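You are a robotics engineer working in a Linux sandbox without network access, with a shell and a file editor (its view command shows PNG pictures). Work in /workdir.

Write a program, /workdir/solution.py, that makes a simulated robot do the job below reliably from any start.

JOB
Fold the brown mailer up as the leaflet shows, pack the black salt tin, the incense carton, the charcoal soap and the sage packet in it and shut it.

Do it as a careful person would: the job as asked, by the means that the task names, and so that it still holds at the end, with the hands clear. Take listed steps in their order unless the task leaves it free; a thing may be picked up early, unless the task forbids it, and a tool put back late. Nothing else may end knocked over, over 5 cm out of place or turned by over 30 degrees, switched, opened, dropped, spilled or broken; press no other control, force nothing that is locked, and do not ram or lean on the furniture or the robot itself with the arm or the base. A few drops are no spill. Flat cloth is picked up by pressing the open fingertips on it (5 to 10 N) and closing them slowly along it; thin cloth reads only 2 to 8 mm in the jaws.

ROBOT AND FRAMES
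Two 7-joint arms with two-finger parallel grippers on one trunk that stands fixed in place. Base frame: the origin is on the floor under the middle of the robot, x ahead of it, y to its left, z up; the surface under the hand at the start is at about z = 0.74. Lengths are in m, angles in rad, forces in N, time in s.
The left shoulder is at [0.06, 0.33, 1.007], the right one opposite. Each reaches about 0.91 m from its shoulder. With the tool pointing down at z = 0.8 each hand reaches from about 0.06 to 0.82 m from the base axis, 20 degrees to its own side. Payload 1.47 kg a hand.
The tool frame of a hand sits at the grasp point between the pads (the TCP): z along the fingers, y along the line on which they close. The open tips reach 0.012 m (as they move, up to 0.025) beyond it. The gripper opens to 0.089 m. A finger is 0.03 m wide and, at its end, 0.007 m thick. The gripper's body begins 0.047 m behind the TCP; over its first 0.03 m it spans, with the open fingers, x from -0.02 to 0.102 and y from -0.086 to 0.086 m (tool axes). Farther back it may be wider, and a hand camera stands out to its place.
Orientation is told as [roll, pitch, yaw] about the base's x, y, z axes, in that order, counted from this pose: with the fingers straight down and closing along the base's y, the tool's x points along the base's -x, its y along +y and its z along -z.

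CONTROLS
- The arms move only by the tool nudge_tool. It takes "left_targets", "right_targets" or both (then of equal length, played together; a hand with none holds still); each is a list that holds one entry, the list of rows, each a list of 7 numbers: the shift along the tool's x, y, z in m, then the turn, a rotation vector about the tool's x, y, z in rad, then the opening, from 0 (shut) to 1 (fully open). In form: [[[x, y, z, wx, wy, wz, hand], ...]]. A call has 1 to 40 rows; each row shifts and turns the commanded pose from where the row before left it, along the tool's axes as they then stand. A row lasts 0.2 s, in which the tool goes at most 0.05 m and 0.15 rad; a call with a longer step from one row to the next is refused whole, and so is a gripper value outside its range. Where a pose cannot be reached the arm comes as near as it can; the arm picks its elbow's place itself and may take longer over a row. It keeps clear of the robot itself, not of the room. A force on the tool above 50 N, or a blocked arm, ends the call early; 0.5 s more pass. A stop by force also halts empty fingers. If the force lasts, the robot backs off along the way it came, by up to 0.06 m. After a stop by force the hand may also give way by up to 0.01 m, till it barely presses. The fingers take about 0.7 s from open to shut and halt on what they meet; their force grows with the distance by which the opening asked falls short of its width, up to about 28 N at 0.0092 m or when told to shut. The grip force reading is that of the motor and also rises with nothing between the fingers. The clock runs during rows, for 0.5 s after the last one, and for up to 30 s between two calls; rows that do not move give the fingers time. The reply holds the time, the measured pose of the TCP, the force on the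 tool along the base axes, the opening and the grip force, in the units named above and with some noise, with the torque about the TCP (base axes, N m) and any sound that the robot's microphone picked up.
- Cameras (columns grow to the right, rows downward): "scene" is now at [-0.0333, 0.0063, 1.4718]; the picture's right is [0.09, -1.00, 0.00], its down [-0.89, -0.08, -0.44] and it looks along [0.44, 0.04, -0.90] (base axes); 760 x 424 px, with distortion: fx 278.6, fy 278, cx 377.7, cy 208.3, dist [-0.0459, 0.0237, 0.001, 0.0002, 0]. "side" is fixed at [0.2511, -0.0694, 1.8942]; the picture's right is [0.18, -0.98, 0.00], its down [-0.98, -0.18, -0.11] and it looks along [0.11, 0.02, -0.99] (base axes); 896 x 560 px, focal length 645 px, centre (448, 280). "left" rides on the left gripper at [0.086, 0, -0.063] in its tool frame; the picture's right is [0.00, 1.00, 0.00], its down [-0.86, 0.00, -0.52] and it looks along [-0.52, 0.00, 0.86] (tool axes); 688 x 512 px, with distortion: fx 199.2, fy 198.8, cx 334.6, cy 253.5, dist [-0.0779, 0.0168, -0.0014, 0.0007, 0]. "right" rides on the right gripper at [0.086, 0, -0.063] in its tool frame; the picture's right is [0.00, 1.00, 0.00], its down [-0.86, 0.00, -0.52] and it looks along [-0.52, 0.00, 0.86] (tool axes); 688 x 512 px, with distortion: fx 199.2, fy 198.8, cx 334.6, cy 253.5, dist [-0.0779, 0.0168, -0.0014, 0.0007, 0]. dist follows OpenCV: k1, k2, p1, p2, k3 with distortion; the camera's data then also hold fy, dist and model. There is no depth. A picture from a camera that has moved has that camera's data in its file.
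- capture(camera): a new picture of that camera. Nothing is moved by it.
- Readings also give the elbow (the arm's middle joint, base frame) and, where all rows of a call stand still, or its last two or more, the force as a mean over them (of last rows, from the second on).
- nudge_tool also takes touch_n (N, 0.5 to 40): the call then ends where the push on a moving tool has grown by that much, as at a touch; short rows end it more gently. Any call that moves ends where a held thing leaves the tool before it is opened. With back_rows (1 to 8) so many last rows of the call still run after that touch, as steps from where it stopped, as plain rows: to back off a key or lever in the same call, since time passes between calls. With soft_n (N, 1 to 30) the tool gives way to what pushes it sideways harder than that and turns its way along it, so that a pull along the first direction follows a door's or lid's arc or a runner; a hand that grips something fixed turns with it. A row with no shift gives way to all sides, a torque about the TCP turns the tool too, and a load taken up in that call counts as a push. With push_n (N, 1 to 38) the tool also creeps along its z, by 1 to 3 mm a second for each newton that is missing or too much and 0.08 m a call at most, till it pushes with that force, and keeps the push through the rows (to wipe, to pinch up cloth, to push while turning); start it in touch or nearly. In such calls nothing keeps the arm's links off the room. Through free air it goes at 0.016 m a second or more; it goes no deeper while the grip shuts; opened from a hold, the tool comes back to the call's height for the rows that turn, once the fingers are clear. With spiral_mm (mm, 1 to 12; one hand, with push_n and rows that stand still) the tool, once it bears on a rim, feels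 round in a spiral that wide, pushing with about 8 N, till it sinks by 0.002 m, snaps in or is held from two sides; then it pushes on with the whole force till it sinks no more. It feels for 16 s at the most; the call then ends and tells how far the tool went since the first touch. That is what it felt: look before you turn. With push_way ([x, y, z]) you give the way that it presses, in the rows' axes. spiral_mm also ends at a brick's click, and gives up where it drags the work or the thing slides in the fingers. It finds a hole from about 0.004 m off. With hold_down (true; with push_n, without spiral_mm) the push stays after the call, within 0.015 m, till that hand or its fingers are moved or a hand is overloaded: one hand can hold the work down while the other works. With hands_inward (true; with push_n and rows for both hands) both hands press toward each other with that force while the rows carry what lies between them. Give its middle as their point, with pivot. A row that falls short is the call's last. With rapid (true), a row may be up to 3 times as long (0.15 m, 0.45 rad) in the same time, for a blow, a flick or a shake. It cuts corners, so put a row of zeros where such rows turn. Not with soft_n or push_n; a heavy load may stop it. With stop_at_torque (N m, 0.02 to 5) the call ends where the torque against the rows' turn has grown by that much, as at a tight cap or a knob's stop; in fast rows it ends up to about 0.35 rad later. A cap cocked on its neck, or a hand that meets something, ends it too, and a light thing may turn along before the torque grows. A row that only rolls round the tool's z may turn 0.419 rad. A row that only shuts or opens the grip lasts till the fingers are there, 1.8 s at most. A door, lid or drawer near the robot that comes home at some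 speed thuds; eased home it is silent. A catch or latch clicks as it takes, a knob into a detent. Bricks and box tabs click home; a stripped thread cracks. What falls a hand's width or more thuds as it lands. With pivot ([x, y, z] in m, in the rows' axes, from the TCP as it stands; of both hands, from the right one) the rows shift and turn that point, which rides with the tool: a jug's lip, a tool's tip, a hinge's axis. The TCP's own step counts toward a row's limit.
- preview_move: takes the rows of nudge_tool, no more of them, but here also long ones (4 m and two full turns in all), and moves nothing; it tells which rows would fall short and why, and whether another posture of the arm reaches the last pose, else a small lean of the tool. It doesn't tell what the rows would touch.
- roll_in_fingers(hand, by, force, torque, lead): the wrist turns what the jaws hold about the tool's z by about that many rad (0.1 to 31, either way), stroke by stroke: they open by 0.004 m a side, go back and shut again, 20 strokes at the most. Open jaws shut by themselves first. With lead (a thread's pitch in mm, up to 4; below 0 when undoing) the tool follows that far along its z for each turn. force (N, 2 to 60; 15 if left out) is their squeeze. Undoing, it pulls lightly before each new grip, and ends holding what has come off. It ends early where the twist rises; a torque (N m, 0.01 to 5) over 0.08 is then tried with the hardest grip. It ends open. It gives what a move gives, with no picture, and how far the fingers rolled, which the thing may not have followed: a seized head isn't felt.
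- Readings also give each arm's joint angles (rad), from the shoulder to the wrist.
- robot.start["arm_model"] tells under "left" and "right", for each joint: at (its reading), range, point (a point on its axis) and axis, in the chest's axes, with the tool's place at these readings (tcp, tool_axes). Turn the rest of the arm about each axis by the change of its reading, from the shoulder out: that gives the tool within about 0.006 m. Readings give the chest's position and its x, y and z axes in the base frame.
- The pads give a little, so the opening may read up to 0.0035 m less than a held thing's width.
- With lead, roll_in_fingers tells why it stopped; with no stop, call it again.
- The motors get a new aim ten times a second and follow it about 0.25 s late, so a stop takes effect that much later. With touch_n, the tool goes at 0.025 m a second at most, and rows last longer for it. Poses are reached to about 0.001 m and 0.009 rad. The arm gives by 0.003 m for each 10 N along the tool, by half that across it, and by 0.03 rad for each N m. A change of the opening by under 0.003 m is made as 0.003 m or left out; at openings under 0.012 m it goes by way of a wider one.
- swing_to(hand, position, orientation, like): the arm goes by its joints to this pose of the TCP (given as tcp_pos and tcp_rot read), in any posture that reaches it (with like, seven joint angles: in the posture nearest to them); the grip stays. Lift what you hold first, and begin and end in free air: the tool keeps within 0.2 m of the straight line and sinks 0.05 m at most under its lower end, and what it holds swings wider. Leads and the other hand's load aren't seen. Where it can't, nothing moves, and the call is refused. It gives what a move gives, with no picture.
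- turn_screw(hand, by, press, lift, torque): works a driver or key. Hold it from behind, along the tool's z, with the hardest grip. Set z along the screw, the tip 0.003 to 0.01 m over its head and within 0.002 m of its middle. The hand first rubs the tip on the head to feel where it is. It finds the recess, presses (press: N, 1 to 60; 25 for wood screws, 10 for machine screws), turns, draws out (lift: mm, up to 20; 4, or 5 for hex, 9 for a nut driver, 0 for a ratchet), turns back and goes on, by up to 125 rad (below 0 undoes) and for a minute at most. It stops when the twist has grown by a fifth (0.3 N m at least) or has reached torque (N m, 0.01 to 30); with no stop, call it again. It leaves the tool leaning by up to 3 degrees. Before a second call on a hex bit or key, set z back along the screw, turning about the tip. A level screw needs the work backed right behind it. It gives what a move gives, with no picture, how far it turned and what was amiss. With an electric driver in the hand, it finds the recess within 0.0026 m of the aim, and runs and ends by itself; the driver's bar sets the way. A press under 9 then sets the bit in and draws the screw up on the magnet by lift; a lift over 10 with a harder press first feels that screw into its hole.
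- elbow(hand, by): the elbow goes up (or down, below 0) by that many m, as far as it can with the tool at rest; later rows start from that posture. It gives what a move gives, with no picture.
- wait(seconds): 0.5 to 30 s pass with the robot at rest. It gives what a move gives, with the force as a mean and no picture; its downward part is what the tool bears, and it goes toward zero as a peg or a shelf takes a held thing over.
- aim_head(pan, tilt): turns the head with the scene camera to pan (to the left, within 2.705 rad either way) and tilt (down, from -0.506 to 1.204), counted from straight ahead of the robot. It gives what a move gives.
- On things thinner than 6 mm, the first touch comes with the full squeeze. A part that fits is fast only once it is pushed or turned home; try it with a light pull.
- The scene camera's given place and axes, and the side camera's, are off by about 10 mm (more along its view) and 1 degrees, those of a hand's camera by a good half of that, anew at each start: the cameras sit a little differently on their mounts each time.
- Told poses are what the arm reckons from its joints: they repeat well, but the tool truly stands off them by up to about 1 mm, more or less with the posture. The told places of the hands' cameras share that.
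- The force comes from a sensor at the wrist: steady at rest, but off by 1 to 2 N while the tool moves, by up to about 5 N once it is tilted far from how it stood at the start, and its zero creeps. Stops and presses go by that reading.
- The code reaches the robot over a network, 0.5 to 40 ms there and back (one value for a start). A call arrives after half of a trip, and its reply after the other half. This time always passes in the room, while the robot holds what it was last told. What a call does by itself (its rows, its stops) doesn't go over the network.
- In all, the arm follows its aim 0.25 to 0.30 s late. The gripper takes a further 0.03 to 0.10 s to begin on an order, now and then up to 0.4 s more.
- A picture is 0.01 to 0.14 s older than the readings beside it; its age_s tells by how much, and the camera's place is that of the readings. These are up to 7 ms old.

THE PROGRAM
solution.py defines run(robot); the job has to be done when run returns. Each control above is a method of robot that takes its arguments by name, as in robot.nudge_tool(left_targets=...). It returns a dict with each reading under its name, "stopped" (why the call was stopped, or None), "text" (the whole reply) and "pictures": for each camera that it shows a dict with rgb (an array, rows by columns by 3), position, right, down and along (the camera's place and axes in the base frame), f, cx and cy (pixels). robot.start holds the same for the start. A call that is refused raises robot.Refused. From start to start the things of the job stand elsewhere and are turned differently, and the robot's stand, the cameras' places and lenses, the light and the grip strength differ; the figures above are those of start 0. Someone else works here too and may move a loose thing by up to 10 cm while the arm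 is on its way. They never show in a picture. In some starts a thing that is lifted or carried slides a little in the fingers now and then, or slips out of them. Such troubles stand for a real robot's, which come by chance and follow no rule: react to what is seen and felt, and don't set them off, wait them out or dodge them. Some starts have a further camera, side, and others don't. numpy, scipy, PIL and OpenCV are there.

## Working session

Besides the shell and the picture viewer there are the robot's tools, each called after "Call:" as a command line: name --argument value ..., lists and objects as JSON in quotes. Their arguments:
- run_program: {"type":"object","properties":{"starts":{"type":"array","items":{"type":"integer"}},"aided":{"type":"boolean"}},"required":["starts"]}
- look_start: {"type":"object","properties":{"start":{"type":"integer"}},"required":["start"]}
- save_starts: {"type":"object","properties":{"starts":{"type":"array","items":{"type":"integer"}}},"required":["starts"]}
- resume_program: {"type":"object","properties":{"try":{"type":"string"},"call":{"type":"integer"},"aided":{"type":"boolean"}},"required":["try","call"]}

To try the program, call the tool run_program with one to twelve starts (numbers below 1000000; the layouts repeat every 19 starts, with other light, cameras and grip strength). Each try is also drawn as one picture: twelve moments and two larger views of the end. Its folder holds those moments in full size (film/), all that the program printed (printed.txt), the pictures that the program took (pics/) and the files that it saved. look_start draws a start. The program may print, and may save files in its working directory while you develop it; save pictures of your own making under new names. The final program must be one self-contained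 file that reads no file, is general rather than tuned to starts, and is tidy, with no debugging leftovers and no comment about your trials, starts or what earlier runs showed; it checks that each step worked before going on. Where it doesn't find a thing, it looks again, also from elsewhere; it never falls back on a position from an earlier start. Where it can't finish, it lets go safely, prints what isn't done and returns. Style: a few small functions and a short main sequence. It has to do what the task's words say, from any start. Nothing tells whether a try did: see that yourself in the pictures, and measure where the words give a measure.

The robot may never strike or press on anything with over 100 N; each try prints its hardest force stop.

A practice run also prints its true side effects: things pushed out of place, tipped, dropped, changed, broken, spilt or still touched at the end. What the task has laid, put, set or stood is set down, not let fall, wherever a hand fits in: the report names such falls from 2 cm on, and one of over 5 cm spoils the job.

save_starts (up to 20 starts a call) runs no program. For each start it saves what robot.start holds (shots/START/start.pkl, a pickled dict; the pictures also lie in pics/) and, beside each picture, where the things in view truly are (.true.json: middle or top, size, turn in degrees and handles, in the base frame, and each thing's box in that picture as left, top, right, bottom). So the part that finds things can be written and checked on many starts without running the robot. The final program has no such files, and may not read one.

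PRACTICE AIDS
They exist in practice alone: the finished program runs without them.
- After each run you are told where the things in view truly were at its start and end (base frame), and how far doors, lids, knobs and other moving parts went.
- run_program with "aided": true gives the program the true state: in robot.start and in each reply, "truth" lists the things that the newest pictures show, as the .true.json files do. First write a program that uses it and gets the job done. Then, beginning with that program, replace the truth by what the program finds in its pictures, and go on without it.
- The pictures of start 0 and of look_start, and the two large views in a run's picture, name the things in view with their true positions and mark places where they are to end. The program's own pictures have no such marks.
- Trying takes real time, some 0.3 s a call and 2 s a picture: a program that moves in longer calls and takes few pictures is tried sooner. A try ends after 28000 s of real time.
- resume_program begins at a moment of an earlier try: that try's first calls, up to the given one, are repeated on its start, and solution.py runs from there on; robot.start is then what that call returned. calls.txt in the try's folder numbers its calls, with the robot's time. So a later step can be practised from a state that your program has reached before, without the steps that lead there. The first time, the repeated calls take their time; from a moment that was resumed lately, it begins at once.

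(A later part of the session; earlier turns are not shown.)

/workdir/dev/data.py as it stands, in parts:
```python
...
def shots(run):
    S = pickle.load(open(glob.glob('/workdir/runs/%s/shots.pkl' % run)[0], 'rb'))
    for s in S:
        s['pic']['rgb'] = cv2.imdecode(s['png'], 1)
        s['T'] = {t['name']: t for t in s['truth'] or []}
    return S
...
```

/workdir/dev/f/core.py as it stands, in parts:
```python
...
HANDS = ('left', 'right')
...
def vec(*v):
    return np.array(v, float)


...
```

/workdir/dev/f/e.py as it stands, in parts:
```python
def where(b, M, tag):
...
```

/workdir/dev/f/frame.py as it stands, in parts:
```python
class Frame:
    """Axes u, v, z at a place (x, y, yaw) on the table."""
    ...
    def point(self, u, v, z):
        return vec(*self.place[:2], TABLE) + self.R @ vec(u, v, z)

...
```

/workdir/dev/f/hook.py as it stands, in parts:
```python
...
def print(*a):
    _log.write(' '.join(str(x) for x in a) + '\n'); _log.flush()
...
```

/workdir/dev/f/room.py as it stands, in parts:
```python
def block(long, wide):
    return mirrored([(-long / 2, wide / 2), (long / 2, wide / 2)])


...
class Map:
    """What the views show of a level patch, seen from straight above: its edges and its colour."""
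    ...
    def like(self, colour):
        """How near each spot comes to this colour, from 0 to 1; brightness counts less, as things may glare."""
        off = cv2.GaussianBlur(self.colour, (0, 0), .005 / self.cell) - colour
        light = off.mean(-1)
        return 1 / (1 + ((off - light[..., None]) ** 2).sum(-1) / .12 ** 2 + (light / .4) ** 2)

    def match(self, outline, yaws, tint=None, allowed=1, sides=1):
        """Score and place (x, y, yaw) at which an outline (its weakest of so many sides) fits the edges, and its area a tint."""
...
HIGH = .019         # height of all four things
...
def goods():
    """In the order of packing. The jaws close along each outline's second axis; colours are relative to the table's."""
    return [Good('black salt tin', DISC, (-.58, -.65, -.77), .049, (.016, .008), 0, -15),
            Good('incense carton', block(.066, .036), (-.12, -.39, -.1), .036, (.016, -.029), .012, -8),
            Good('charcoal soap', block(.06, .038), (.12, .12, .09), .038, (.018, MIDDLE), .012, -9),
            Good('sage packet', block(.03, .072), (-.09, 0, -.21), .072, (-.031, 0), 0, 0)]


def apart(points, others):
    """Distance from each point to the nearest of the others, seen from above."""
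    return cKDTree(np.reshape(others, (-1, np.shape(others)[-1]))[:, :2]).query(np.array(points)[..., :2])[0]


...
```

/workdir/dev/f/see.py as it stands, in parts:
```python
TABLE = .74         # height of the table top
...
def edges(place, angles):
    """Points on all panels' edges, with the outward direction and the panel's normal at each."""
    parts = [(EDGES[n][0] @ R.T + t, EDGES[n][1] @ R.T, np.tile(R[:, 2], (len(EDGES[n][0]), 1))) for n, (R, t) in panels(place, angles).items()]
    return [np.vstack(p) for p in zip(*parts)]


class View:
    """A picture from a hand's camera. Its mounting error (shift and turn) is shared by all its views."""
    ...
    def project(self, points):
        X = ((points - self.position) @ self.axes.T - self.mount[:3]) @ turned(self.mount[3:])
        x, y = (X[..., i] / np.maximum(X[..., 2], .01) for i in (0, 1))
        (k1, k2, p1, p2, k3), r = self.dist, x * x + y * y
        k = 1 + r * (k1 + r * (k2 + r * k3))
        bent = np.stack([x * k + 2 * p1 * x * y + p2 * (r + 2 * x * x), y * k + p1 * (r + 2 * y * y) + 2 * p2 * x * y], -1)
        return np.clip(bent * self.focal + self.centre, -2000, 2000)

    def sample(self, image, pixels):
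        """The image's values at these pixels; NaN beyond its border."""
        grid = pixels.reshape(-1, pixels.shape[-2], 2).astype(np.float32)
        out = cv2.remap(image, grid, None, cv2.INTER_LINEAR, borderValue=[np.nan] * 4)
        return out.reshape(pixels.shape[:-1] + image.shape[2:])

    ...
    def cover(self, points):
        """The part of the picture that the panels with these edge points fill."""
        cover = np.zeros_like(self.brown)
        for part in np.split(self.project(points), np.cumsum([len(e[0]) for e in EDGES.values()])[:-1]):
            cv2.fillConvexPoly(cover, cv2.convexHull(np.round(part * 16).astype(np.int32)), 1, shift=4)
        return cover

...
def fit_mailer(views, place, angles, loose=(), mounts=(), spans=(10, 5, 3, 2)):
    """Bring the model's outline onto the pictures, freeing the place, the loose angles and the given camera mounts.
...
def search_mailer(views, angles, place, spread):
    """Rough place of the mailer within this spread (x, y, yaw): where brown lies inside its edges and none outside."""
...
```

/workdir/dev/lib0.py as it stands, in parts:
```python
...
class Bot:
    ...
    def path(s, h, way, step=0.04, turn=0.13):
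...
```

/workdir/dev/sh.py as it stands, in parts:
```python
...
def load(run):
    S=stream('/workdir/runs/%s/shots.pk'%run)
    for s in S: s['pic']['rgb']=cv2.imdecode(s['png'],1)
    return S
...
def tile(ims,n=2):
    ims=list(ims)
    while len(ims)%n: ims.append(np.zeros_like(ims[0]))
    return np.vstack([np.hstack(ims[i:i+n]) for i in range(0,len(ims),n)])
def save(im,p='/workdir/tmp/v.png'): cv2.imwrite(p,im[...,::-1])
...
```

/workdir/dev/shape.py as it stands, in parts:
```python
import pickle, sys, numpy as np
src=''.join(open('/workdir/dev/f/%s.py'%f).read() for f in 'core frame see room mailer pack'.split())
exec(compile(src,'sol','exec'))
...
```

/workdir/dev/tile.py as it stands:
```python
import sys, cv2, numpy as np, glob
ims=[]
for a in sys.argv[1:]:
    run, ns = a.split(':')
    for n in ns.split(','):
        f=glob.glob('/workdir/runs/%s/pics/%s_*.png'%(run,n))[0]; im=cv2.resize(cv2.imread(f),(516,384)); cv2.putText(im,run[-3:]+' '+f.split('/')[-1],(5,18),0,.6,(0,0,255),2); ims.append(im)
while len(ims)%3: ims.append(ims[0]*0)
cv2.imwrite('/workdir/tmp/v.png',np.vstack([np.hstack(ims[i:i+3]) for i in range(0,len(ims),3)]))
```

View /workdir/tmp/v.png

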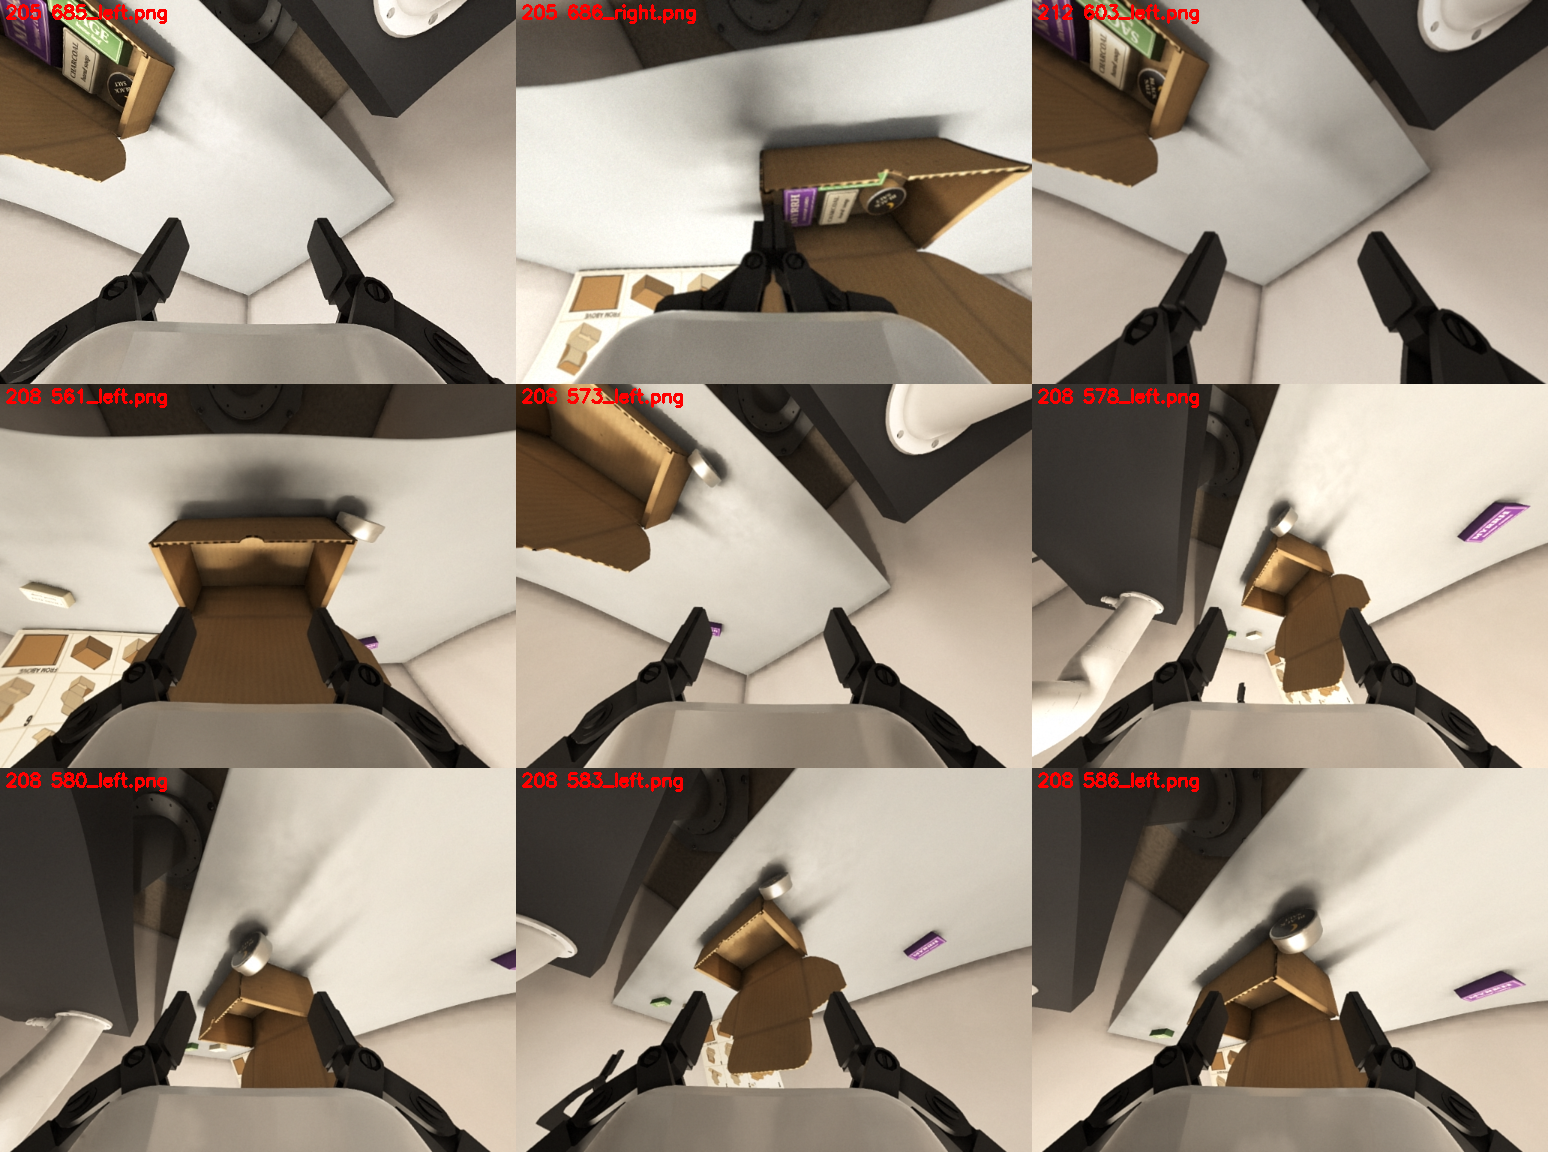

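```bash
cd /workdir
for d in runs/10[2-7]_* runs/113_*; do n=$(grep -c "held thing left" $d/log.txt 2>/dev/null); [ "$n" != "0" ] && echo "$d $(grep 'held thing left' $d/log.txt | cut -c1-48 | tr '\n' ';')"; done; for d in runs/114_* runs/116_*; do echo -n "${d:14} "; ls $d/pics | grep png | python3 -c "
import sys
L=[(int(l.split('_')[0]),l.split('_')[1][0]) for l in sys.stdin if l.split('_')[1][0] in 'lr']
print(' '.join('%d%s'%a for a,b in zip(L,L[1:]) if a[1]==b[1] and b[0]-a[0]<=3))"; done; cat dev/f/see.py
```

```text
runs/103_start28   #55 park/carry/travel: stopped in row 7 (left ;
runs/107_start100   #534 bring/carry/travel: stopped in row 11 (ri;
runs/113_start100   #525 put_in/set_down/carry: stopped in row 2 (;
runs/113_start101   #535 pack/bring/swing: stopped (right hand): t;
200 32l 57l 535l 562l 590r 612r 624r 626r 629r
201 31l 46l 49l 52l 79l 94l 105r 107r 555l 567l 569l 572l 599l 626r 639r 641r 644r 666r 697r 712r
202 31l 54r 57r 514l 541l 568r 591r
203 32l 55r 58r 81r 83r 96r 99r 102r 113r 115r 541l 568l 595r 618r
204 36l 77l 100r 103r 561l 588r 615r 638r
205 31l 52l 55l 58l 83l 105r 107r 154r 156r 577l 604l 631r 654r
206 32l 55r 57r 80r 83r 550l 577l 604r 627r
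207 28r 31r 54r 57r 480l 507l 535r 557r
208 31l 56l 80r 82r 547l 578l 580l 583l
209 31l 56r 59r 483l 511l 538r 561r
210 31l 46l 49l 52l 78l 517l 544l 571r 594r
211 32l 46l 52l 66l 91l 113r 115r 547l 575l 602r 614r 616r 619r 642r
212 31l 58l 494l 522l 549r 572r
213 31l 57l 515l 542l 569r 582r 584r 587r 610r

TABLE = .74         # height of the table top
BOARD = .003        # thickness of the mailer's board


def mirrored(half):
    return half + [(u, -v) for u, v in half[::-1]]


# The blank, laid flat: for each panel the one it hangs on, a point and the direction of that crease, and its outline.
PANELS = {
    'floor': (None, None, None, mirrored([(-.0563, .0932), (.0563, .0932)])),
    'front': ('floor', (-.0563, 0), (0, 1), mirrored([(-.111, .003), (-.1195, .01), (-.1195, .0898), (-.0563, .0898)])),
    'back': ('floor', (.0563, 0), (0, -1), mirrored([(.0563, .0898), (.1195, .0898)])),
    'lid': ('back', (.1195, 0), (0, -1), mirrored([(.1195, .082), (.229, .082)])),
    'tuck': ('lid', (.229, 0), (0, -1), mirrored([(.229, .077), (.269, .077), (.28, .072), (.2855, .061)]))}
for side, s in SIDE.items():
    for name, parent, outline in (
            ('wall', 'floor', [(-.058, .0932), (-.058, .1564), (.058, .1564), (.058, .0932)]),
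            ('rim', side + ' wall', [(-.054, .1564), (-.054, .1631), (.054, .1631), (.054, .1564)]),
            ('lining', side + ' rim', [(-.054, .1631), (-.0505, .225), (.0505, .225), (.054, .1631)]),
            ('front ear', 'front', [(-.1163, .0898), (-.1163, .12), (-.1, .1423), (-.06, .1423), (-.06, .0898)]),
            ('back ear', 'back', [(.06, .0898), (.06, .1423), (.1, .1423), (.1163, .12), (.1163, .0898)]),
            ('wing', 'lid', [(.1215, .082), (.127, .101), (.137, .114), (.153, .127), (.169, .136), (.204, .136), (.2215, .082)])):
        PANELS[f'{side} {name}'] = (parent, (0, s * outline[0][1]), (s, 0), [(u, s * v) for u, v in outline[::s]])


def along(outline, step):
    """Points along a clockwise outline, and the outward direction at each."""
    points, outward = [], []
    for a, b in zip(np.array(outline), np.roll(outline, -1, 0)):
        n = int(max(1, np.linalg.norm(b - a) / step))
        points += [(*(a + (b - a) * (i + .5) / n), 0) for i in range(n)]
        outward += [vec(a[1] - b[1], b[0] - a[0], 0) / np.linalg.norm(b - a)] * n
    return np.array(points), np.array(outward)


EDGES = {name: along(panel[3], .005) for name, panel in PANELS.items()}


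def panels(place, angles):
    """Axes and origin of each panel, with the floor at place (x, y, yaw) and the creases folded by these angles."""
    out = {'floor': (rot('z', place[2]), vec(*place[:2], TABLE + BOARD / 2))}
    for name, (parent, point, axis, _) in list(PANELS.items())[1:]:
        (R, t), Q, point = out[parent], turned(np.radians(angles.get(name, 0)) * vec(*axis, 0)), vec(*point, 0)
        out[name] = R @ Q, t + R @ (point - Q @ point)
    return out


def edges(place, angles):
    """Points on all panels' edges, with the outward direction and the panel's normal at each."""
    parts = [(EDGES[n][0] @ R.T + t, EDGES[n][1] @ R.T, np.tile(R[:, 2], (len(EDGES[n][0]), 1))) for n, (R, t) in panels(place, angles).items()]
    return [np.vstack(p) for p in zip(*parts)]


class View:
    """A picture from a hand's camera. Its mounting error (shift and turn) is shared by all its views."""

    def __init__(self, picture, mount):
        self.mount, self.position = mount, np.array(picture['position'])
        self.axes = np.array([picture[k] for k in ('right', 'down', 'along')])
        self.focal, self.centre = vec(picture['f'], picture.get('fy', picture['f'])), vec(picture['cx'], picture['cy'])
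        self.dist = picture.get('dist', [0] * 5)
        self.rgb = cv2.GaussianBlur(picture['rgb'].astype(np.float32), (0, 0), .6)
        red, _, blue = cv2.split(self.rgb)
        self.brown, self.shade = (red - blue) / (red + blue + 40), np.log(self.rgb + 20)
        table = self.sample(self.shade, self.project(np.mgrid[.3:.7:20j, -.5:.5:50j, TABLE:1].T.reshape(1, -1, 3)))[0]
        table = table[table[:, 1] > 4.5]
        if len(table):
            self.shade -= np.median(table[np.argsort(table[:, 0] - table[:, 2])[:len(table) // 2 + 1]], 0)

    def project(self, points):
        X = ((points - self.position) @ self.axes.T - self.mount[:3]) @ turned(self.mount[3:])
        x, y = (X[..., i] / np.maximum(X[..., 2], .01) for i in (0, 1))
        (k1, k2, p1, p2, k3), r = self.dist, x * x + y * y
        bent = np.stack([x * k + 2 * p1 * x * y + p2 * (r + 2 * x * x), y * k + p1 * (r + 2 * y * y) + 2 * p2 * x * y], -1)
        return np.clip(bent * self.focal + self.centre, -2000, 2000)

    def sample(self, image, pixels):
        """The image's values at these pixels; NaN beyond its border."""
        grid = pixels.reshape(-1, pixels.shape[-2], 2).astype(np.float32)
        out = cv2.remap(image, grid, None, cv2.INTER_LINEAR, borderValue=[np.nan] * 4)
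        return out.reshape(pixels.shape[:-1] + image.shape[2:])

    def across(self, points, outward, normal):
        """Pixels of edge points, and the outward direction across the edge in the picture."""
        at = self.project(points)
        run = self.project(points + np.cross(normal, outward) * 1e-4) - at
        way = run[..., ::-1] * (1, -1) / (np.linalg.norm(run, axis=-1, keepdims=True) + 1e-12)
        return at, way * np.sign(((self.project(points + outward * 1e-4) - at) * way).sum(-1, keepdims=True))

    def cover(self, points):
        """The part of the picture that the panels with these edge points fill."""
        cover = np.zeros_like(self.brown)
        for part in np.split(self.project(points), np.cumsum([len(e[0]) for e in EDGES.values()])[:-1]):
            cv2.fillConvexPoly(cover, cv2.convexHull(np.round(part * 16).astype(np.int32)), 1, shift=4)
        return cover

    def outline(self, place, angles, span):
        """Match the mailer's outline with the brown in the picture: which edge points, on which face, lie where."""
        points, outward, normal = edges(place, angles)
        at, way = self.across(points, outward, normal)
        face = np.sign(((self.project(points + normal * 1e-4) - at) * way).sum(1, keepdims=True)) * BOARD / 2
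        at, steps = self.project(points + normal * face), np.arange(-span - 1.5, span + 1.6, .5)
        line = at[:, None] + way[:, None] * steps[:, None]
        brown = self.sample(self.brown, line)
        fall = np.nan_to_num(brown[:, :-4] - brown[:, 4:])
        best = fall[:, 1:-1].argmax(1) + 1
        a, b, c = (fall[np.arange(len(at)), best + i] for i in (-1, 0, 1))
        offset = steps[best + 2] + .25 * (c - a) / np.maximum(2 * b - a - c, 1e-6)
        good = (b > .06) & (b >= np.maximum(a, c)) & (self.sample(self.cover(points), line)[:, steps >= 2].max(1) == 0)
        return good, face[good], (at + way * offset[:, None])[good], way[good]

    @cached_property
    def grain(self):
        """Direction (doubled) and strength of the edges on and round the brown parts of the picture."""
        down, right = np.gradient(self.shade, axis=(0, 1))
        slope, near = right + 1j * down, cv2.dilate((self.brown > .15).astype(np.uint8), np.ones((3, 3)))
        edge = (slope ** 2).sum(-1) / ((np.abs(slope) ** 2).sum(-1) + .1 ** 2) * near
        return np.dstack([edge.real, edge.imag]).astype(np.float32)

    @cached_property
    def board(self):
        """Above 0 where the picture shows board, below where it doesn't; 0 on the black fingers and the hand below them."""
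        return np.clip((self.brown - .14) / .05, -.5, 1) * (self.rgb.max(-1) > 50) * (np.arange(len(self.rgb)) < 400)[:, None]

    def panel_score(self, frames, name):
        """How well the picture shows those of a panel's free edges that no other panel hides."""
        (R, t), (flat, outward), (hinge, axis) = frames[name], EDGES[name], PANELS[name][1:3]
        points, outward = flat @ R.T + t, outward @ R.T
        seen = np.abs((flat[:, :2] - hinge) @ axis[::-1]) > .012
        for other, (Q, origin) in frames.items():
            p, eye = (points - origin) @ Q, (self.position - origin) @ Q
            k = p[:, 2:] / (p[:, 2:] - eye[2] + 1e-12)
            seen &= (k[:, 0] < .01) | (k[:, 0] > 1) | ((((p + (eye - p) * k)[:, None] - EDGES[other][0]) * EDGES[other][1]).sum(-1).max(1) > 0)
        at, way = self.across(points, outward, R[:, 2])
        length = np.linalg.norm(self.project(points + np.cross(R[:, 2], outward) * .005) - at, axis=1)
        grain = np.nan_to_num(self.sample(self.grain, at[:, None] + way[:, None] * np.arange(-2, 3)[:, None])) @ (1, 1j)
        return (((grain * (way @ (1, -1j))[:, None] ** 2).real.max(1) - .25) * np.minimum(length, 5))[seen].sum()


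def fit_mailer(views, place, angles, loose=(), mounts=(), spans=(10, 5, 3, 2)):
    """Bring the model's outline onto the pictures, freeing the place, the loose angles and the given camera mounts.

    Returns how many points of the outline fit, and the place."""
    angles, count = dict(angles), len(loose)
    first = np.r_[place, [angles[n] for n in loose], np.ravel(mounts)]
    scale = np.r_[.03, .03, 15, [.8] * count, [.02, .02, .02, .04, .04, .04] * len(mounts)]

    def misses(x, matches, slack):
        state = first + x * scale
        angles.update(zip(loose, state[3:]))
        for mount, value in zip(mounts, state[3 + count:].reshape(-1, 6)):
            mount[:] = value
        points, _, normal = edges(state[:3], angles)
        miss = np.concatenate([((v.project(points[good] + normal[good] * face) - at) * way).sum(1)
                               for v, (good, face, at, way) in zip(views, matches)])
        return np.r_[x, np.sign(miss) * slack * np.sqrt(np.log1p((miss / slack) ** 2))]

    x = np.zeros(len(first))
    for span in spans:
        matches = [v.outline((first + x * scale)[:3], angles, span) for v in views]
        x = least_squares(misses, x, args=(matches, span / 4), max_nfev=10).x
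        miss = misses(x, matches, span)[len(x):]
    return (np.abs(miss) < 1).sum(), (first + x * scale)[:3]


def crease_angle(views, place, angles, name, expected):
    """The angle of a crease at which the panels that hang on it match the pictures best; in doubt the expected."""
    def hanging(top):
        return [top] + [low for n, panel in PANELS.items() if panel[0] == top for low in hanging(n)]

    def score(angle):
        frames = panels(place, {**angles, name: angle})
        area = sum((view.cover(edges(place, {**angles, name: angle})[0]) * view.board).sum() for view in views)
        return sum(view.panel_score(frames, n) for view in views for n in hanging(name)) + area / 30 + 20 * (angle >= expected - 9)

    best = max(range(expected + 9, -10, -3), key=score)
    return best if best < expected - 9 else expected


def search_mailer(views, angles, place, spread):
    """Rough place of the mailer within this spread (x, y, yaw): where brown lies inside its edges and none outside."""
    points, outward, _ = (part[::7] for part in edges((0, 0, 0), angles))
    for step in (vec(.02, .02, 8), vec(.005, .005, 2)):
        xs, ys, yaws = (np.arange(c - h, c + h + d / 2, d) for c, h, d in zip(place, spread, step))
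        shifts, best = np.stack(np.meshgrid(xs, ys, [0]), -1).reshape(-1, 1, 3), -np.inf
        probes = np.vstack([points - outward * step[0] * .8, points + outward * step[0] * .8])
        for yaw in yaws:
            brown = np.array([v.sample(v.brown, v.project(probes @ rot('z', yaw).T + shifts)) for v in views])
            score = np.nan_to_num(np.clip(brown / .1 - 1, 0, 1), nan=.5).sum(0) @ np.repeat([1, -.6], len(points))
            if score.max() > best:
                best, place = score.max(), vec(*shifts[score.argmax(), 0, :2], yaw)
        spread = step
    return place
```

```bash
cd /workdir; for d in runs/10[89]_* runs/11[012]_*; do echo == $d; grep -E "DROP|Stopped|dragged|inside " $d/log.txt | cut -c1-190; done
```

```text
== runs/108_start109
== runs/109_start109
== runs/110_start109
== runs/111_start105
521 DROP black salt tin left 0.1 [0.395, 0.032, 0.741] black [-24. 155.   9.] -31 t180; incen [288. 208.   9.] -13 t0
526 pack/fell_inside e[ 0.7  0.9 -1.2] back=89/89 front=89/90 ll=90/90 lr=89/90 rl=89/90 rr=91/90 tuck=10/9
545 inside black salt tin True
572 DROP incense carton left 0.12 [0.395, 0.031, 0.741] black [-25. 157.   9.] -30 t180; incen [-15. 121.  19.] -1 t42
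577 pack/fell_inside e[ 0.8  0.8 -1.2] lfe=90/90
596 inside incense carton True
626 DROP charcoal soap right 0.095 [0.397, 0.032, 0.741] black [-29. 156.   9.] -29 t180; incen [-19. 119.  19.] 0 t42; charc [ -16. -138.    9.] 0 t180
631 pack/fell_inside e[-1.2 -0.9 -0.5] 
650 inside charcoal soap False
667 dragged [-0.002 -0.008] [-0.02  -0.075] None 
689 dragged [0.002 0.008] [0.02  0.075] None 
708 DROP charcoal soap right 0.05 [0.397, 0.032, 0.741] black [-29. 156.   9.] -29 t180; incen [-19. 119.  19.] 0 t42; charc [  0. -47.  12.] 2 t180
713 pack/fell_inside e[-1.4 -1.3 -0.5] 
== runs/112_start105
521 DROP black salt tin left 0.1 [0.395, 0.032, 0.741] black [-28. 176.   9.] -7 t180; incen [288. 208.   9.] -13 t0
526 pack/fell_inside e[ 0.8  1.4 -1.2] back=89/89 front=89/90 ll=90/90 lr=89/90 rl=89/90 rr=91/90 tuck=10/9
537 dragged [-30.   0. -30. -40. -30.   0.] [0.399, 0.036, 0.741] black [-35. 172.   9.] -6 t180; incen [281. 209.   9.] -12 t0
542 pack/fell_inside e[-1.4 -0.3 -0.2] lbe=90/90 lfe=90/90 lw=90/90 rw=90/90
543 inside black salt tin False
562 DROP black salt tin left 0.06 [0.399, 0.036, 0.741] black [-19.  58.  12.] 34 t180; incen [281. 209.   9.] -12 t0
567 pack/fell_inside e[ 0.3  0.9 -0.7] 
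578 dragged [-16.  50.  16.  -0.] [0.399, 0.036, 0.742] black [10. 15. 13.] 34 t179; incen [281. 209.   9.] -12 t0
578 inside black salt tin True
605 DROP incense carton left 0.12 [0.399, 0.037, 0.741] black [11. 49. 12.] 34 t180; incen [-15. 117.   9.] 8 t0
610 pack/fell_inside e[ 0.6  0.8 -0.6] 
621 dragged [-30.   0. -30. -40. -30.   0.] [0.403, 0.036, 0.741] black [11. 50. 12.] 34 t180; incen [-19. 118.   9.] 8 t0
626 pack/fell_inside e[-0.9 -0.4 -0.4] 
627 inside incense carton False
644 dragged [ -4.   0. -74.   0.] [0.403, 0.036, 0.741] black [11. 50. 12.] 34 t180; incen [-36. 187.   9.] 8 t0
663 DROP incense carton left 0.05 [0.403, 0.036, 0.741] black [11. 50. 12.] 34 t180; incen [-22.  45.  27.] -1 t27
668 pack/fell_inside e[ 0.1  1.4 -0.9] 
679 dragged [ -5.  50.  16. -29.] [0.405, 0.035, 0.741] black [12. 50. 12.] 34 t180; incen [-20.  38.  27.] -11 t26
679 inside incense carton True
706 DROP charcoal soap right 0.095 [0.406, 0.053, 0.741] black [14. 61. 12.] 32 t180; incen [-20.  31.  23.] -6 t58; charc [ -24. -130.    9.] -2 t180
711 pack/fell_inside e[-0.8 -1.  -0.3] rfe=90/90
722 dragged [-30.   0. -30.  40. -30.   0.] [0.409, 0.05, 0.741] black [15. 59. 12.] 31 t180; incen [-18.  38.  21.] -26 t90; charc [ -29. -127.    9.] -3 t180
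727 pack/fell_inside e[-0.4 -0.4 -0.1] rbe=90/90
728 inside charcoal soap False
745 dragged [ -4.   0. -74.   0.] None 
764 DROP charcoal soap right 0.05 [0.409, 0.05, 0.741] black [15. 59. 12.] 32 t180; incen [-18.  38.  21.] -26 t90; charc [  1. -48.  12.] -2 t180
769 pack/fell_inside e[-1.2 -1.  -0.6] 
780 dragged [  3. -49.  18.  -7.] [0.409, 0.05, 0.742] black [15. 59. 13.] 32 t180; incen [-18.  38.  21.] -26 t90; charc [ 16. -10.  13.] -5 t180
780 inside charcoal soap True
803 DROP sage packet right 0.13 [0.409, 0.05, 0.741] black [15. 59. 12.] 32 t180; incen [-18.  38.  21.] -26 t90; charc [ 16. -10.  12.] -5 t180; sage  [ -46. -133.    9.] -90 t0
808 pack/fell_inside e[-0.2 -1.  -0.6] 
819 dragged [-30.   0. -30.  40. -30.   0.] [0.411, 0.05, 0.741] black [14. 60. 12.] 32 t180; incen [-18.  39.  21.] -27 t90; charc [ 16. -10.  12.] -5 t180; sage  [ -48. -133.    9.] -90 t0
824 pack/fell_inside e[-0.3 -0.6  0.1] 
825 inside sage packet False
842 dragged [ -4.   0. -74.   0.] [0.411, 0.05, 0.741] black [14. 60. 12.] 32 t180; incen [-18.  39.  21.] -27 t90; charc [ 16. -10.  12.] -5 t180; sage  [ -51. -194.    9.] -90 t0
861 DROP sage packet right 0.04 [0.411, 0.05, 0.741] black [14. 60. 12.] 32 t180; incen [-18.  39.  21.] -27 t90; charc [ 16. -10.  12.] -5 t180; sage  [-34. -35.  19.] -90 t33
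866 pack/fell_inside e[-0.5 -1.  -0.1] 
877 dragged [-30.   0. -30.  40. -30.   0.] [0.415, 0.043, 0.741] black [22. 61. 12.] 29 t180; incen [-12.  51.  21.] -52 t90; charc [ 16. -10.  12.] -5 t180; sage  [-31. -41.  12.] -89 t0
882 pack/fell_inside e[-0.5 -0.2 -0.5] 
892 dragged [-29. -36. -31.   0.] [0.415, 0.048, 0.741] black [22. 60. 12.] 30 t180; incen [-13.  50.  21.] -51 t90; charc [ 17. -10.  12.] -4 t180; sage  [-32. -35.  12.] 89 t0
892 inside sage packet True
Stopped the lid does not stay shut
```

```bash
cd /workdir; cat dev/py; sed -n 1,12p dev/calls.py; cat dev/sh.py; cat runs/116_start208/pics/591_left.json | head -c 700; echo; ls runs/116_start208/pics | grep png | head -30 | tr '\n' ' '; dev/py - <<'E'
import sys; sys.path.insert(0,'/workdir/dev')
import pickle
def stream(p):
    with open(p,'rb') as f:
        while True:
            try: yield pickle.load(f)
            except EOFError: return
for r in ('111_start105','112_start105'):
    print(r, ' '.join('%d%s:%s'%(s['n'],s['hand'][0],s['tag'].split('/')[-1][:4]) for s in stream('/workdir/runs/%s/shots.pk'%r) if s['hand'] in('left','right') and 560<s['n']<(600 if r[2]=='1' else 0) or s['hand'] in('left','right') and r[2]=='2' and (655<s['n']<680 or s['n']>858 and s['n']<895)))
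E
```

```text
#!/bin/bash
PYTHONPATH=$PYTHONPATH:/workdir/dev exec python3 "$@"
import pickle, sys, numpy as np
np.set_printoptions(suppress=True, precision=3, linewidth=220)
src=''.join(open('/workdir/dev/f/%s.py'%f).read() for f in 'core frame see'.split()); exec(src)
def stream(p):
    out=[]
    with open(p,'rb') as f:
        while True:
            try: out.append(pickle.load(f))
            except Exception: return out
def pose(c,h): return np.array(c[h+'_tcp_pos']), Rotation.from_euler('xyz', c[h+'_tcp_rot']).as_matrix() @ DOWN
if __name__=='__main__':
    run,a,b=sys.argv[1],int(sys.argv[2]),int(sys.argv[3]); hands=sys.argv[4] if len(sys.argv)>4 else 'lr'; M=Frame((0,0,0))
import sys
from calls import *
def load(run):
    S=stream('/workdir/runs/%s/shots.pk'%run)
    for s in S: s['pic']['rgb']=cv2.imdecode(s['png'],1)
    return S
def looks(run): return [c for c in stream('/workdir/runs/%s/calls.pk'%run) if 'look' in c]
def draw(im,view,place,angles,col,k=1):
    for n,(R,t) in panels(place,angles).items():
        P=view.project(EDGES[n][0]@R.T+t); cv2.polylines(im,[np.round(((P+.5)*k-.5)*16).astype(np.int32)],True,col,1,cv2.LINE_AA,4)
def tile(ims,n=2):
    ims=list(ims)
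    while len(ims)%n: ims.append(np.zeros_like(ims[0]))
    return np.vstack([np.hstack(ims[i:i+n]) for i in range(0,len(ims),n)])
def save(im,p='/workdir/tmp/v.png'): cv2.imwrite(p,im[...,::-1])
if __name__=='__main__':
    ims=[]
    for a in sys.argv[1:]:
        run,ns=a.split(':'); S=load(run)
        for n in ns.split(','):
            for s in S:
                if s['n']==int(n):
                    im=s['pic']['rgb'].copy()
                    if im.shape[:2]!=(512,688): im=cv2.resize(im,(688,512))
                    cv2.putText(im,'%s %s %s'%(run,n,s['hand']),(5,18),0,.6,(255,0,0),2); ims.append(im)
    save(tile(ims,2 if len(ims)<=4 else 3))
{"position": [0.2771, 0.1975, 1.2553], "right": [-0.2609, 0.9654, -0.0009], "down": [0.8269, 0.224, 0.5157], "along": [0.4981, 0.1338, -0.8568], "f": 199.2, "cx": 334.6, "cy": 253.5, "fy": 198.8, "dist": [-0.0779, 0.0168, -0.0014, 0.0007, 0], "model": "radial", "age_s": 0.017}
000_left.png 000_right.png 000_scene.png 000_side.png 006_left.png 007_right.png 010_left.png 011_right.png 015_left.png 016_right.png 020_left.png 021_right.png 027_left.png 028_right.png 031_left.png 034_left.png 053_left.png 054_right.png 056_left.png 059_left.png 079_left.png 080_right.png 082_right.png 085_right.png 103_left.png 104_right.png 123_left.png 124_right.png 143_left.png 144_right.png 111_start105 570r:wher 571l:wher 576l:fell 577r:fell 583l:surv 584r:surv 587l:surv 588r:surv 591l:surv 592r:surv 595l:surv 596r:surv
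112_start105 661r:wher 662l:wher 667l:fell 668r:fell 677r:wher 678l:wher 859r:wher 860l:wher 865l:fell 866r:fell 875r:wher 876l:wher 881l:fell 882r:fell 890r:wher 891l:wher
```

```bash
cd /workdir; cat > dev/stray.py <<'E'
from sh import *
import json, glob, time
exec(''.join(open('/workdir/dev/f/%s.py'%f).read() for f in 'room mailer'.split()))
def pics(run, ns, mount=None):
    out=[]
    for n in ns:
        f=glob.glob('/workdir/runs/%s/pics/%03d_*.png'%(run,n))[0]; p=json.load(open(f[:-3]+'json')); p['rgb']=cv2.imread(f)[...,::-1].copy()
        out.append(View(p, np.zeros(6) if mount is None else mount['left' if 'left' in f else 'right']))
    return out
def shots(run, ns): return [View(s['pic'], s['mount']) for s in load(run) if s['n'] in ns and s['hand'] in HANDS]
FOLDED={'front': 90, 'back': 89, 'tuck': 9, 'lid': 0, **{f'{h} {p}': 90 for h in HANDS for p in ('wall','rim','lining','front ear','back ear')}}
def busy(views, place, centre, z=.022, thr=30):
    top=Map(views[:1], centre, (.15,.15), TABLE+z, .0025); pts=edges(place,FOLDED)[0]; E=[]
    for v in views:
        down,right=np.gradient(v.shade,axis=(0,1)); e=(down**2+right**2).sum(-1); e=e/(e+.08**2)
        hidden=cv2.dilate(v.cover(pts),np.ones((7,7)))>0; hidden[280:]=True
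        e=v.sample(np.where(hidden,np.nan,e).astype(np.float32),v.project(top.grid))
        w=cv2.GaussianBlur(np.isfinite(e)*1.,(0,0),5); E.append(np.where(w>.5,cv2.GaussianBlur(np.nan_to_num(e),(0,0),5)/(w+1e-9),np.nan))
    E=np.ma.masked_invalid(E); return top, np.ma.median(E,0).filled(0)*(E.count(0)>2), E
if __name__=='__main__':
    mt={h:np.zeros(6) for h in HANDS}; v=pics('116_start208',[6,7,10,11,15,16,20,21],mt)
    fit_mailer(v,search_mailer(v[:2],{},vec(.45,0,0),vec(.24,.4,176)),{},mounts=list(mt.values()),spans=(12,8,4,2,2))
    cases=[(pics('116_start208',[591,592,595,596,599,600,603,604,607,608],mt),vec(.388,.032,1),(.327,.15)),
           (shots('111_start105',range(583,597)),vec(.395,.031,-3),Frame((.395,.031,-3)).point(-.015,.121,0)[:2])]
    ims=[]
    for views,place,true in cases:
        top,S,E=busy(views,place,true)
        ims+=[np.clip(S*500,0,255)]+[np.clip(e.filled(0)*500,0,255) for e in E[:8]]
        S=S*(top.grid[...,0]>.29); p=top.grid.reshape(-1,3)[S.argmax()]; print(p[:2]-true,S.max(),np.percentile(S,[50,90]))
    save(cv2.resize(tile([np.dstack([i[:120,:120]]*3).astype(np.uint8) for i in ims],9),None,fx=1.4,fy=1.4))
E
dev/py dev/stray.py
```

```text
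[-0.007 -0.027] 0.6778639720871348 [0.   0.17]
[-0.03  -0.012] 0.7240324533683499 [0.017 0.273]
```

View /workdir/tmp/v.png

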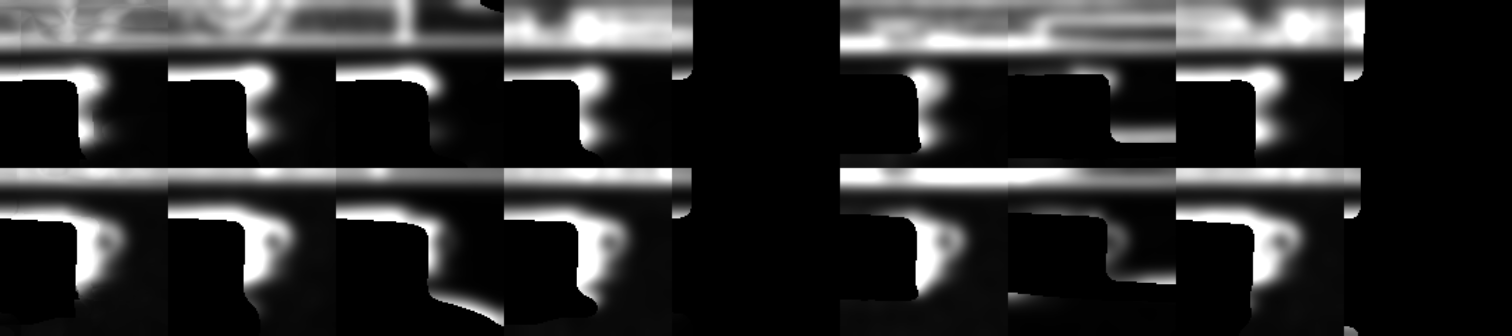

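```bash
cd /workdir; python3 - <<'E'
s=open('dev/stray.py').read()
s=s.replace("down,right=np.gradient(v.shade,axis=(0,1)); e=(down**2+right**2).sum(-1); e=e/(e+.08**2)","e=((v.shade-cv2.GaussianBlur(v.shade,(0,0),1.2))**2).sum(-1); e=e/(e+.07**2)")
s=s.replace("    save(cv2","""        for h,long in ((.03,.045),(.035,.045),(.04,.04),(.036,.066),(.03,.066)):
            t=Map(views,true,(.15,.15),TABLE+h,.0025); ok=(t.grid[...,0]>.29)&(apart(t.grid,edges(place,FOLDED)[0])>.008)&(np.abs(t.grid[...,1]-place[1])>.09)
            for sides in (1,2,4):
                sc,p=t.match(block(long,.019),range(0,180,10),None,ok,sides); print('  ',h,long,sides,round(sc,3),(p[:2]-true)*1e3,p[2],end=' | ')
            print()
    save(cv2""")
open('dev/stray.py','w').write(s)
E
dev/py dev/stray.py
```

```text
[-0.005 -0.02 ] 0.3967454666100687 [0.    0.038]
   0.03 0.045 1 0.265 [-2.5  0. ] 80.0 |    0.03 0.045 2 0.243 [0. 0.] 80.0 |    0.03 0.045 4 0.153 [ 2.5 12.5] 80.0 | 
   0.035 0.045 1 0.276 [-2.5  0. ] 80.0 |    0.035 0.045 2 0.237 [0. 0.] 80.0 |    0.035 0.045 4 0.176 [ 0.  12.5] 80.0 | 
   0.04 0.04 1 0.293 [ 0. 10.] 70.0 |    0.04 0.04 2 0.266 [ 0. 10.] 70.0 |    0.04 0.04 4 0.199 [ 0.  12.5] 80.0 | 
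   0.036 0.066 1 0.285 [ 40. -15.] 0.0 |    0.036 0.066 2 0.25 [22.5 -7.5] 160.0 |    0.036 0.066 4 0.142 [ 17.5 -15. ] 140.0 | 
   0.03 0.066 1 0.27 [ 57.5 -15. ] 10.0 |    0.03 0.066 2 0.241 [22.5 -7.5] 160.0 |    0.03 0.066 4 0.134 [30.  0.] 160.0 | 
[-0.005 -0.012] 0.6124238471962599 [0.009 0.147]
   0.03 0.045 1 0.341 [-20.   5.] 0.0 |    0.03 0.045 2 0.187 [-25.  30.] 0.0 |    0.03 0.045 4 0.09 [-20.   -7.5] 150.0 | 
   0.035 0.045 1 0.372 [-17.5 -17.5] 0.0 |    0.035 0.045 2 0.151 [-22.5  30. ] 0.0 |    0.035 0.045 4 0.073 [-27.5  22.5] 30.0 | 
   0.04 0.04 1 0.365 [-20.   5.] 0.0 |    0.04 0.04 2 0.169 [-22.5  30. ] 0.0 |    0.04 0.04 4 0.062 [ 35. -20.] 160.0 | 
   0.036 0.066 1 0.421 [-10.   5.] 0.0 |    0.036 0.066 2 0.203 [-20.    2.5] 160.0 |    0.036 0.066 4 0.134 [-17.5  -2.5] 150.0 | 
   0.03 0.066 1 0.404 [-10.   5.] 0.0 |    0.03 0.066 2 0.225 [-17.5   2.5] 160.0 |    0.03 0.066 4 0.16 [-15.   -2.5] 160.0 | 
```

View /workdir/tmp/v.png

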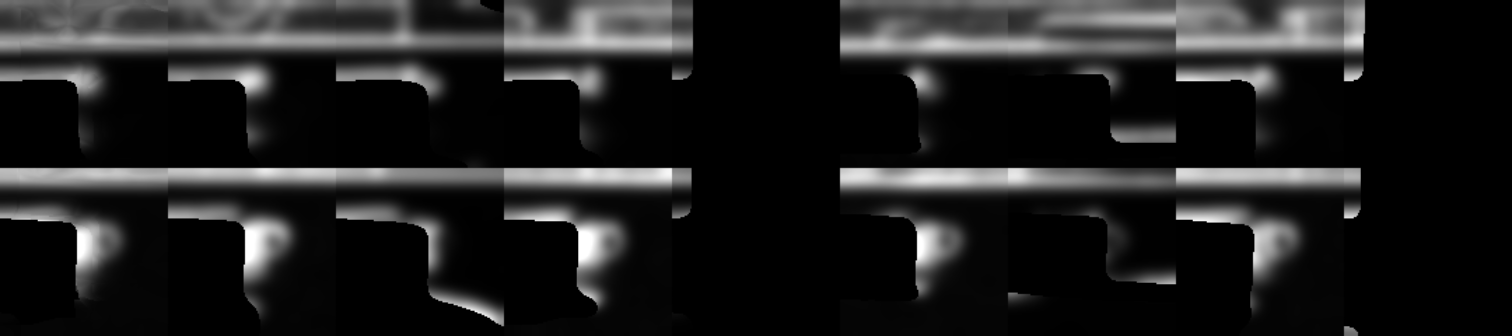

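```bash
cd /workdir; grep -h "held [bics]" runs/10[2-7]_*/log.txt runs/113_*/log.txt | python3 -c "
import sys,re,numpy as np
D={}
for l in sys.stdin:
    m=re.match(r' *held (\w+).*\[(.*)\] (\S+)',l)
    if m: D.setdefault(m[1],[]).append([*map(float,m[2].split()),float(m[3]) if m[3]!='None' else 0])
for k,v in D.items():
    v=np.array(v); print(k,len(v),'med',np.median(v,0),'min',v.min(0),'max',v.max(0))
"; cat >> dev/stray.py <<'E'
    def both(name, good, views, centre, true):
        out=[]
        for z,o,rnd in ((HIGH,good.outline,good.round),(.035,block(np.ptp(good.outline,axis=0).max(),HIGH),False)):
            t=Map(views,centre,(.12,.12),TABLE+z,.0025); tint=t.like(good.colour)
            if good.round: tint=np.maximum(tint,.6*t.like(0))
            for sides in (4,2):
                sc,p=t.match(o,[0] if rnd else range(0,180,10),tint,t.grid[...,0]>.29,sides); out.append('%.2f %4.0f %4.0f %3.0f'%(sc,*(p[:2]-true[:2])*1e3,p[2]))
        print(name,good.name[:5],' | '.join(out))
    G=goods()
    for ns in ([561],[573],[578,580],[583,586],[591,592,595,596,599,600,603,604,607,608]): both('208 %d'%ns[0],G[0],pics('116_start208',ns,mt),(.33,.13),(.327,.15))
    for run,sets in (('111_start105',[(1,[576]),(1,range(583,597))]),('112_start105',[(0,[526]),(0,[542]),(0,[567]),(1,[610]),(1,[626]),(1,[667]),(1,[678]),(2,[711]),(2,[727]),(2,[769]),(3,[808]),(3,[824]),(3,[866]),(3,[882])])):
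        S=load(run)
        for g,ns in sets:
            ss=[s for s in S if s['n'] in ns and s['hand'] in HANDS]; T=[t for s in ss for t in s['truth'] if t['name']==G[g].name]
            if T: both('%s %d t%d'%(run[:3],ns[0],T[0].get('tilt',0)),G[g],[View(s['pic'],s['mount']) for s in ss],T[0]['centre'],T[0]['centre'])
E
dev/py dev/stray.py | tail -21
```

```text
incense 26 med [2.55 0.1  4.5  0.  ] min [ 0.7 -0.6  3.5  0. ] max [4.4 1.2 5.5 0. ]
charcoal 25 med [ 4.1 -0.6  4.5  0. ] min [ 1.5 -1.8  3.5  0. ] max [5.5 0.5 5.5 0. ]
sage 27 med [ 0.  -0.2  6.5  0. ] min [-0.9 -1.1  1.5  0. ] max [1.1 0.9 7.5 0. ]
black 26 med [3.05 0.35 6.5  0.  ] min [ 1.5 -1.4  6.5  0. ] max [4.8 1.6 7.5 5. ]
208 561 black 0.10  -12  -10   0 | 0.18  -12  -10   0 | 0.15  -17  -20  50 | 0.22  -17  -20  50
208 573 black 0.13   -2    3   0 | 0.17   -2   -5   0 | 0.17    3    0  60 | 0.27    1    3  80
208 578 black 0.12    8  -20   0 | 0.18   -7   13   0 | 0.11   -4    8 130 | 0.21    3    3  80
208 583 black 0.10  -14    8   0 | 0.17   -9    8   0 | 0.16  -12    5 100 | 0.19  -14    5  90
208 591 black 0.07   -9    3   0 | 0.12   -4    5   0 | 0.09    1   13  80 | 0.12   -2    0  80
111 576 t42 incen 0.03    3   40  10 | 0.06    5   28  10 | 0.06   -2   10 160 | 0.10    0    0   0
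111 583 t42 incen 0.03    0   20 130 | 0.09   -2    0   0 | 0.05   -7    0 150 | 0.10    0   10   0
112 526 t180 black 0.01   13  -60   0 | 0.15   65   40   0 | 0.07   65  -22 160 | 0.23   93   10  90
112 542 t180 black 0.01   15  -15   0 | 0.14   95   45   0 | 0.01   13  -22 140 | 0.22   98   15  90
112 567 t180 black 0.43    0    5   0 | 0.44    3    5   0 | 0.20   -2  -20  90 | 0.23   -5  -25 110
112 610 t0 incen 0.01   23  -65  30 | 0.07   65   93   0 | 0.02   60   38  30 | 0.08   43   80  90
112 626 t0 incen 0.02   28  -77  70 | 0.08   65   98   0 | 0.02  -12   35 170 | 0.08   58   58   0
112 667 t27 incen 0.15   18   10   0 | 0.19   20    3   0 | 0.09   -2   -5   0 | 0.15   10   -7   0
112 678 t26 incen 0.21    8    5   0 | 0.28    8   13   0 | 0.12    3   -7   0 | 0.21    8   10   0
112 711 t180 charc 0.11   -5   -2 170 | 0.20   -2  -17   0 | 0.16  -17    3 170 | 0.31   48    3   0
112 727 t180 charc 0.49   -2   -5   0 | 0.54   -2   -2   0 | 0.10   -5   -7  30 | 0.32    0    0   0
112 769 t180 charc 0.25    0    0   0 | 0.29    0    0   0 | 0.03  -20   18  60 | 0.14   35  -77  20
112 808 t0 sage  0.02   45    0 130 | 0.15   23  -17  90 | 0.07   -5   28  80 | 0.15   -7   15  90
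112 824 t0 sage  0.26   -2    0   0 | 0.36   -2   -2   0 | 0.14   -2   -5  90 | 0.24   -5   -7  90
112 866 t33 sage  0.08   28   10  10 | 0.13   33   10   0 | 0.10   23    5  90 | 0.13   20    8  90
112 882 t0 sage  0.11   -5    3   0 | 0.15   -2    8  10 | 0.09   -2  -15  90 | 0.15   -2   -2  90
```

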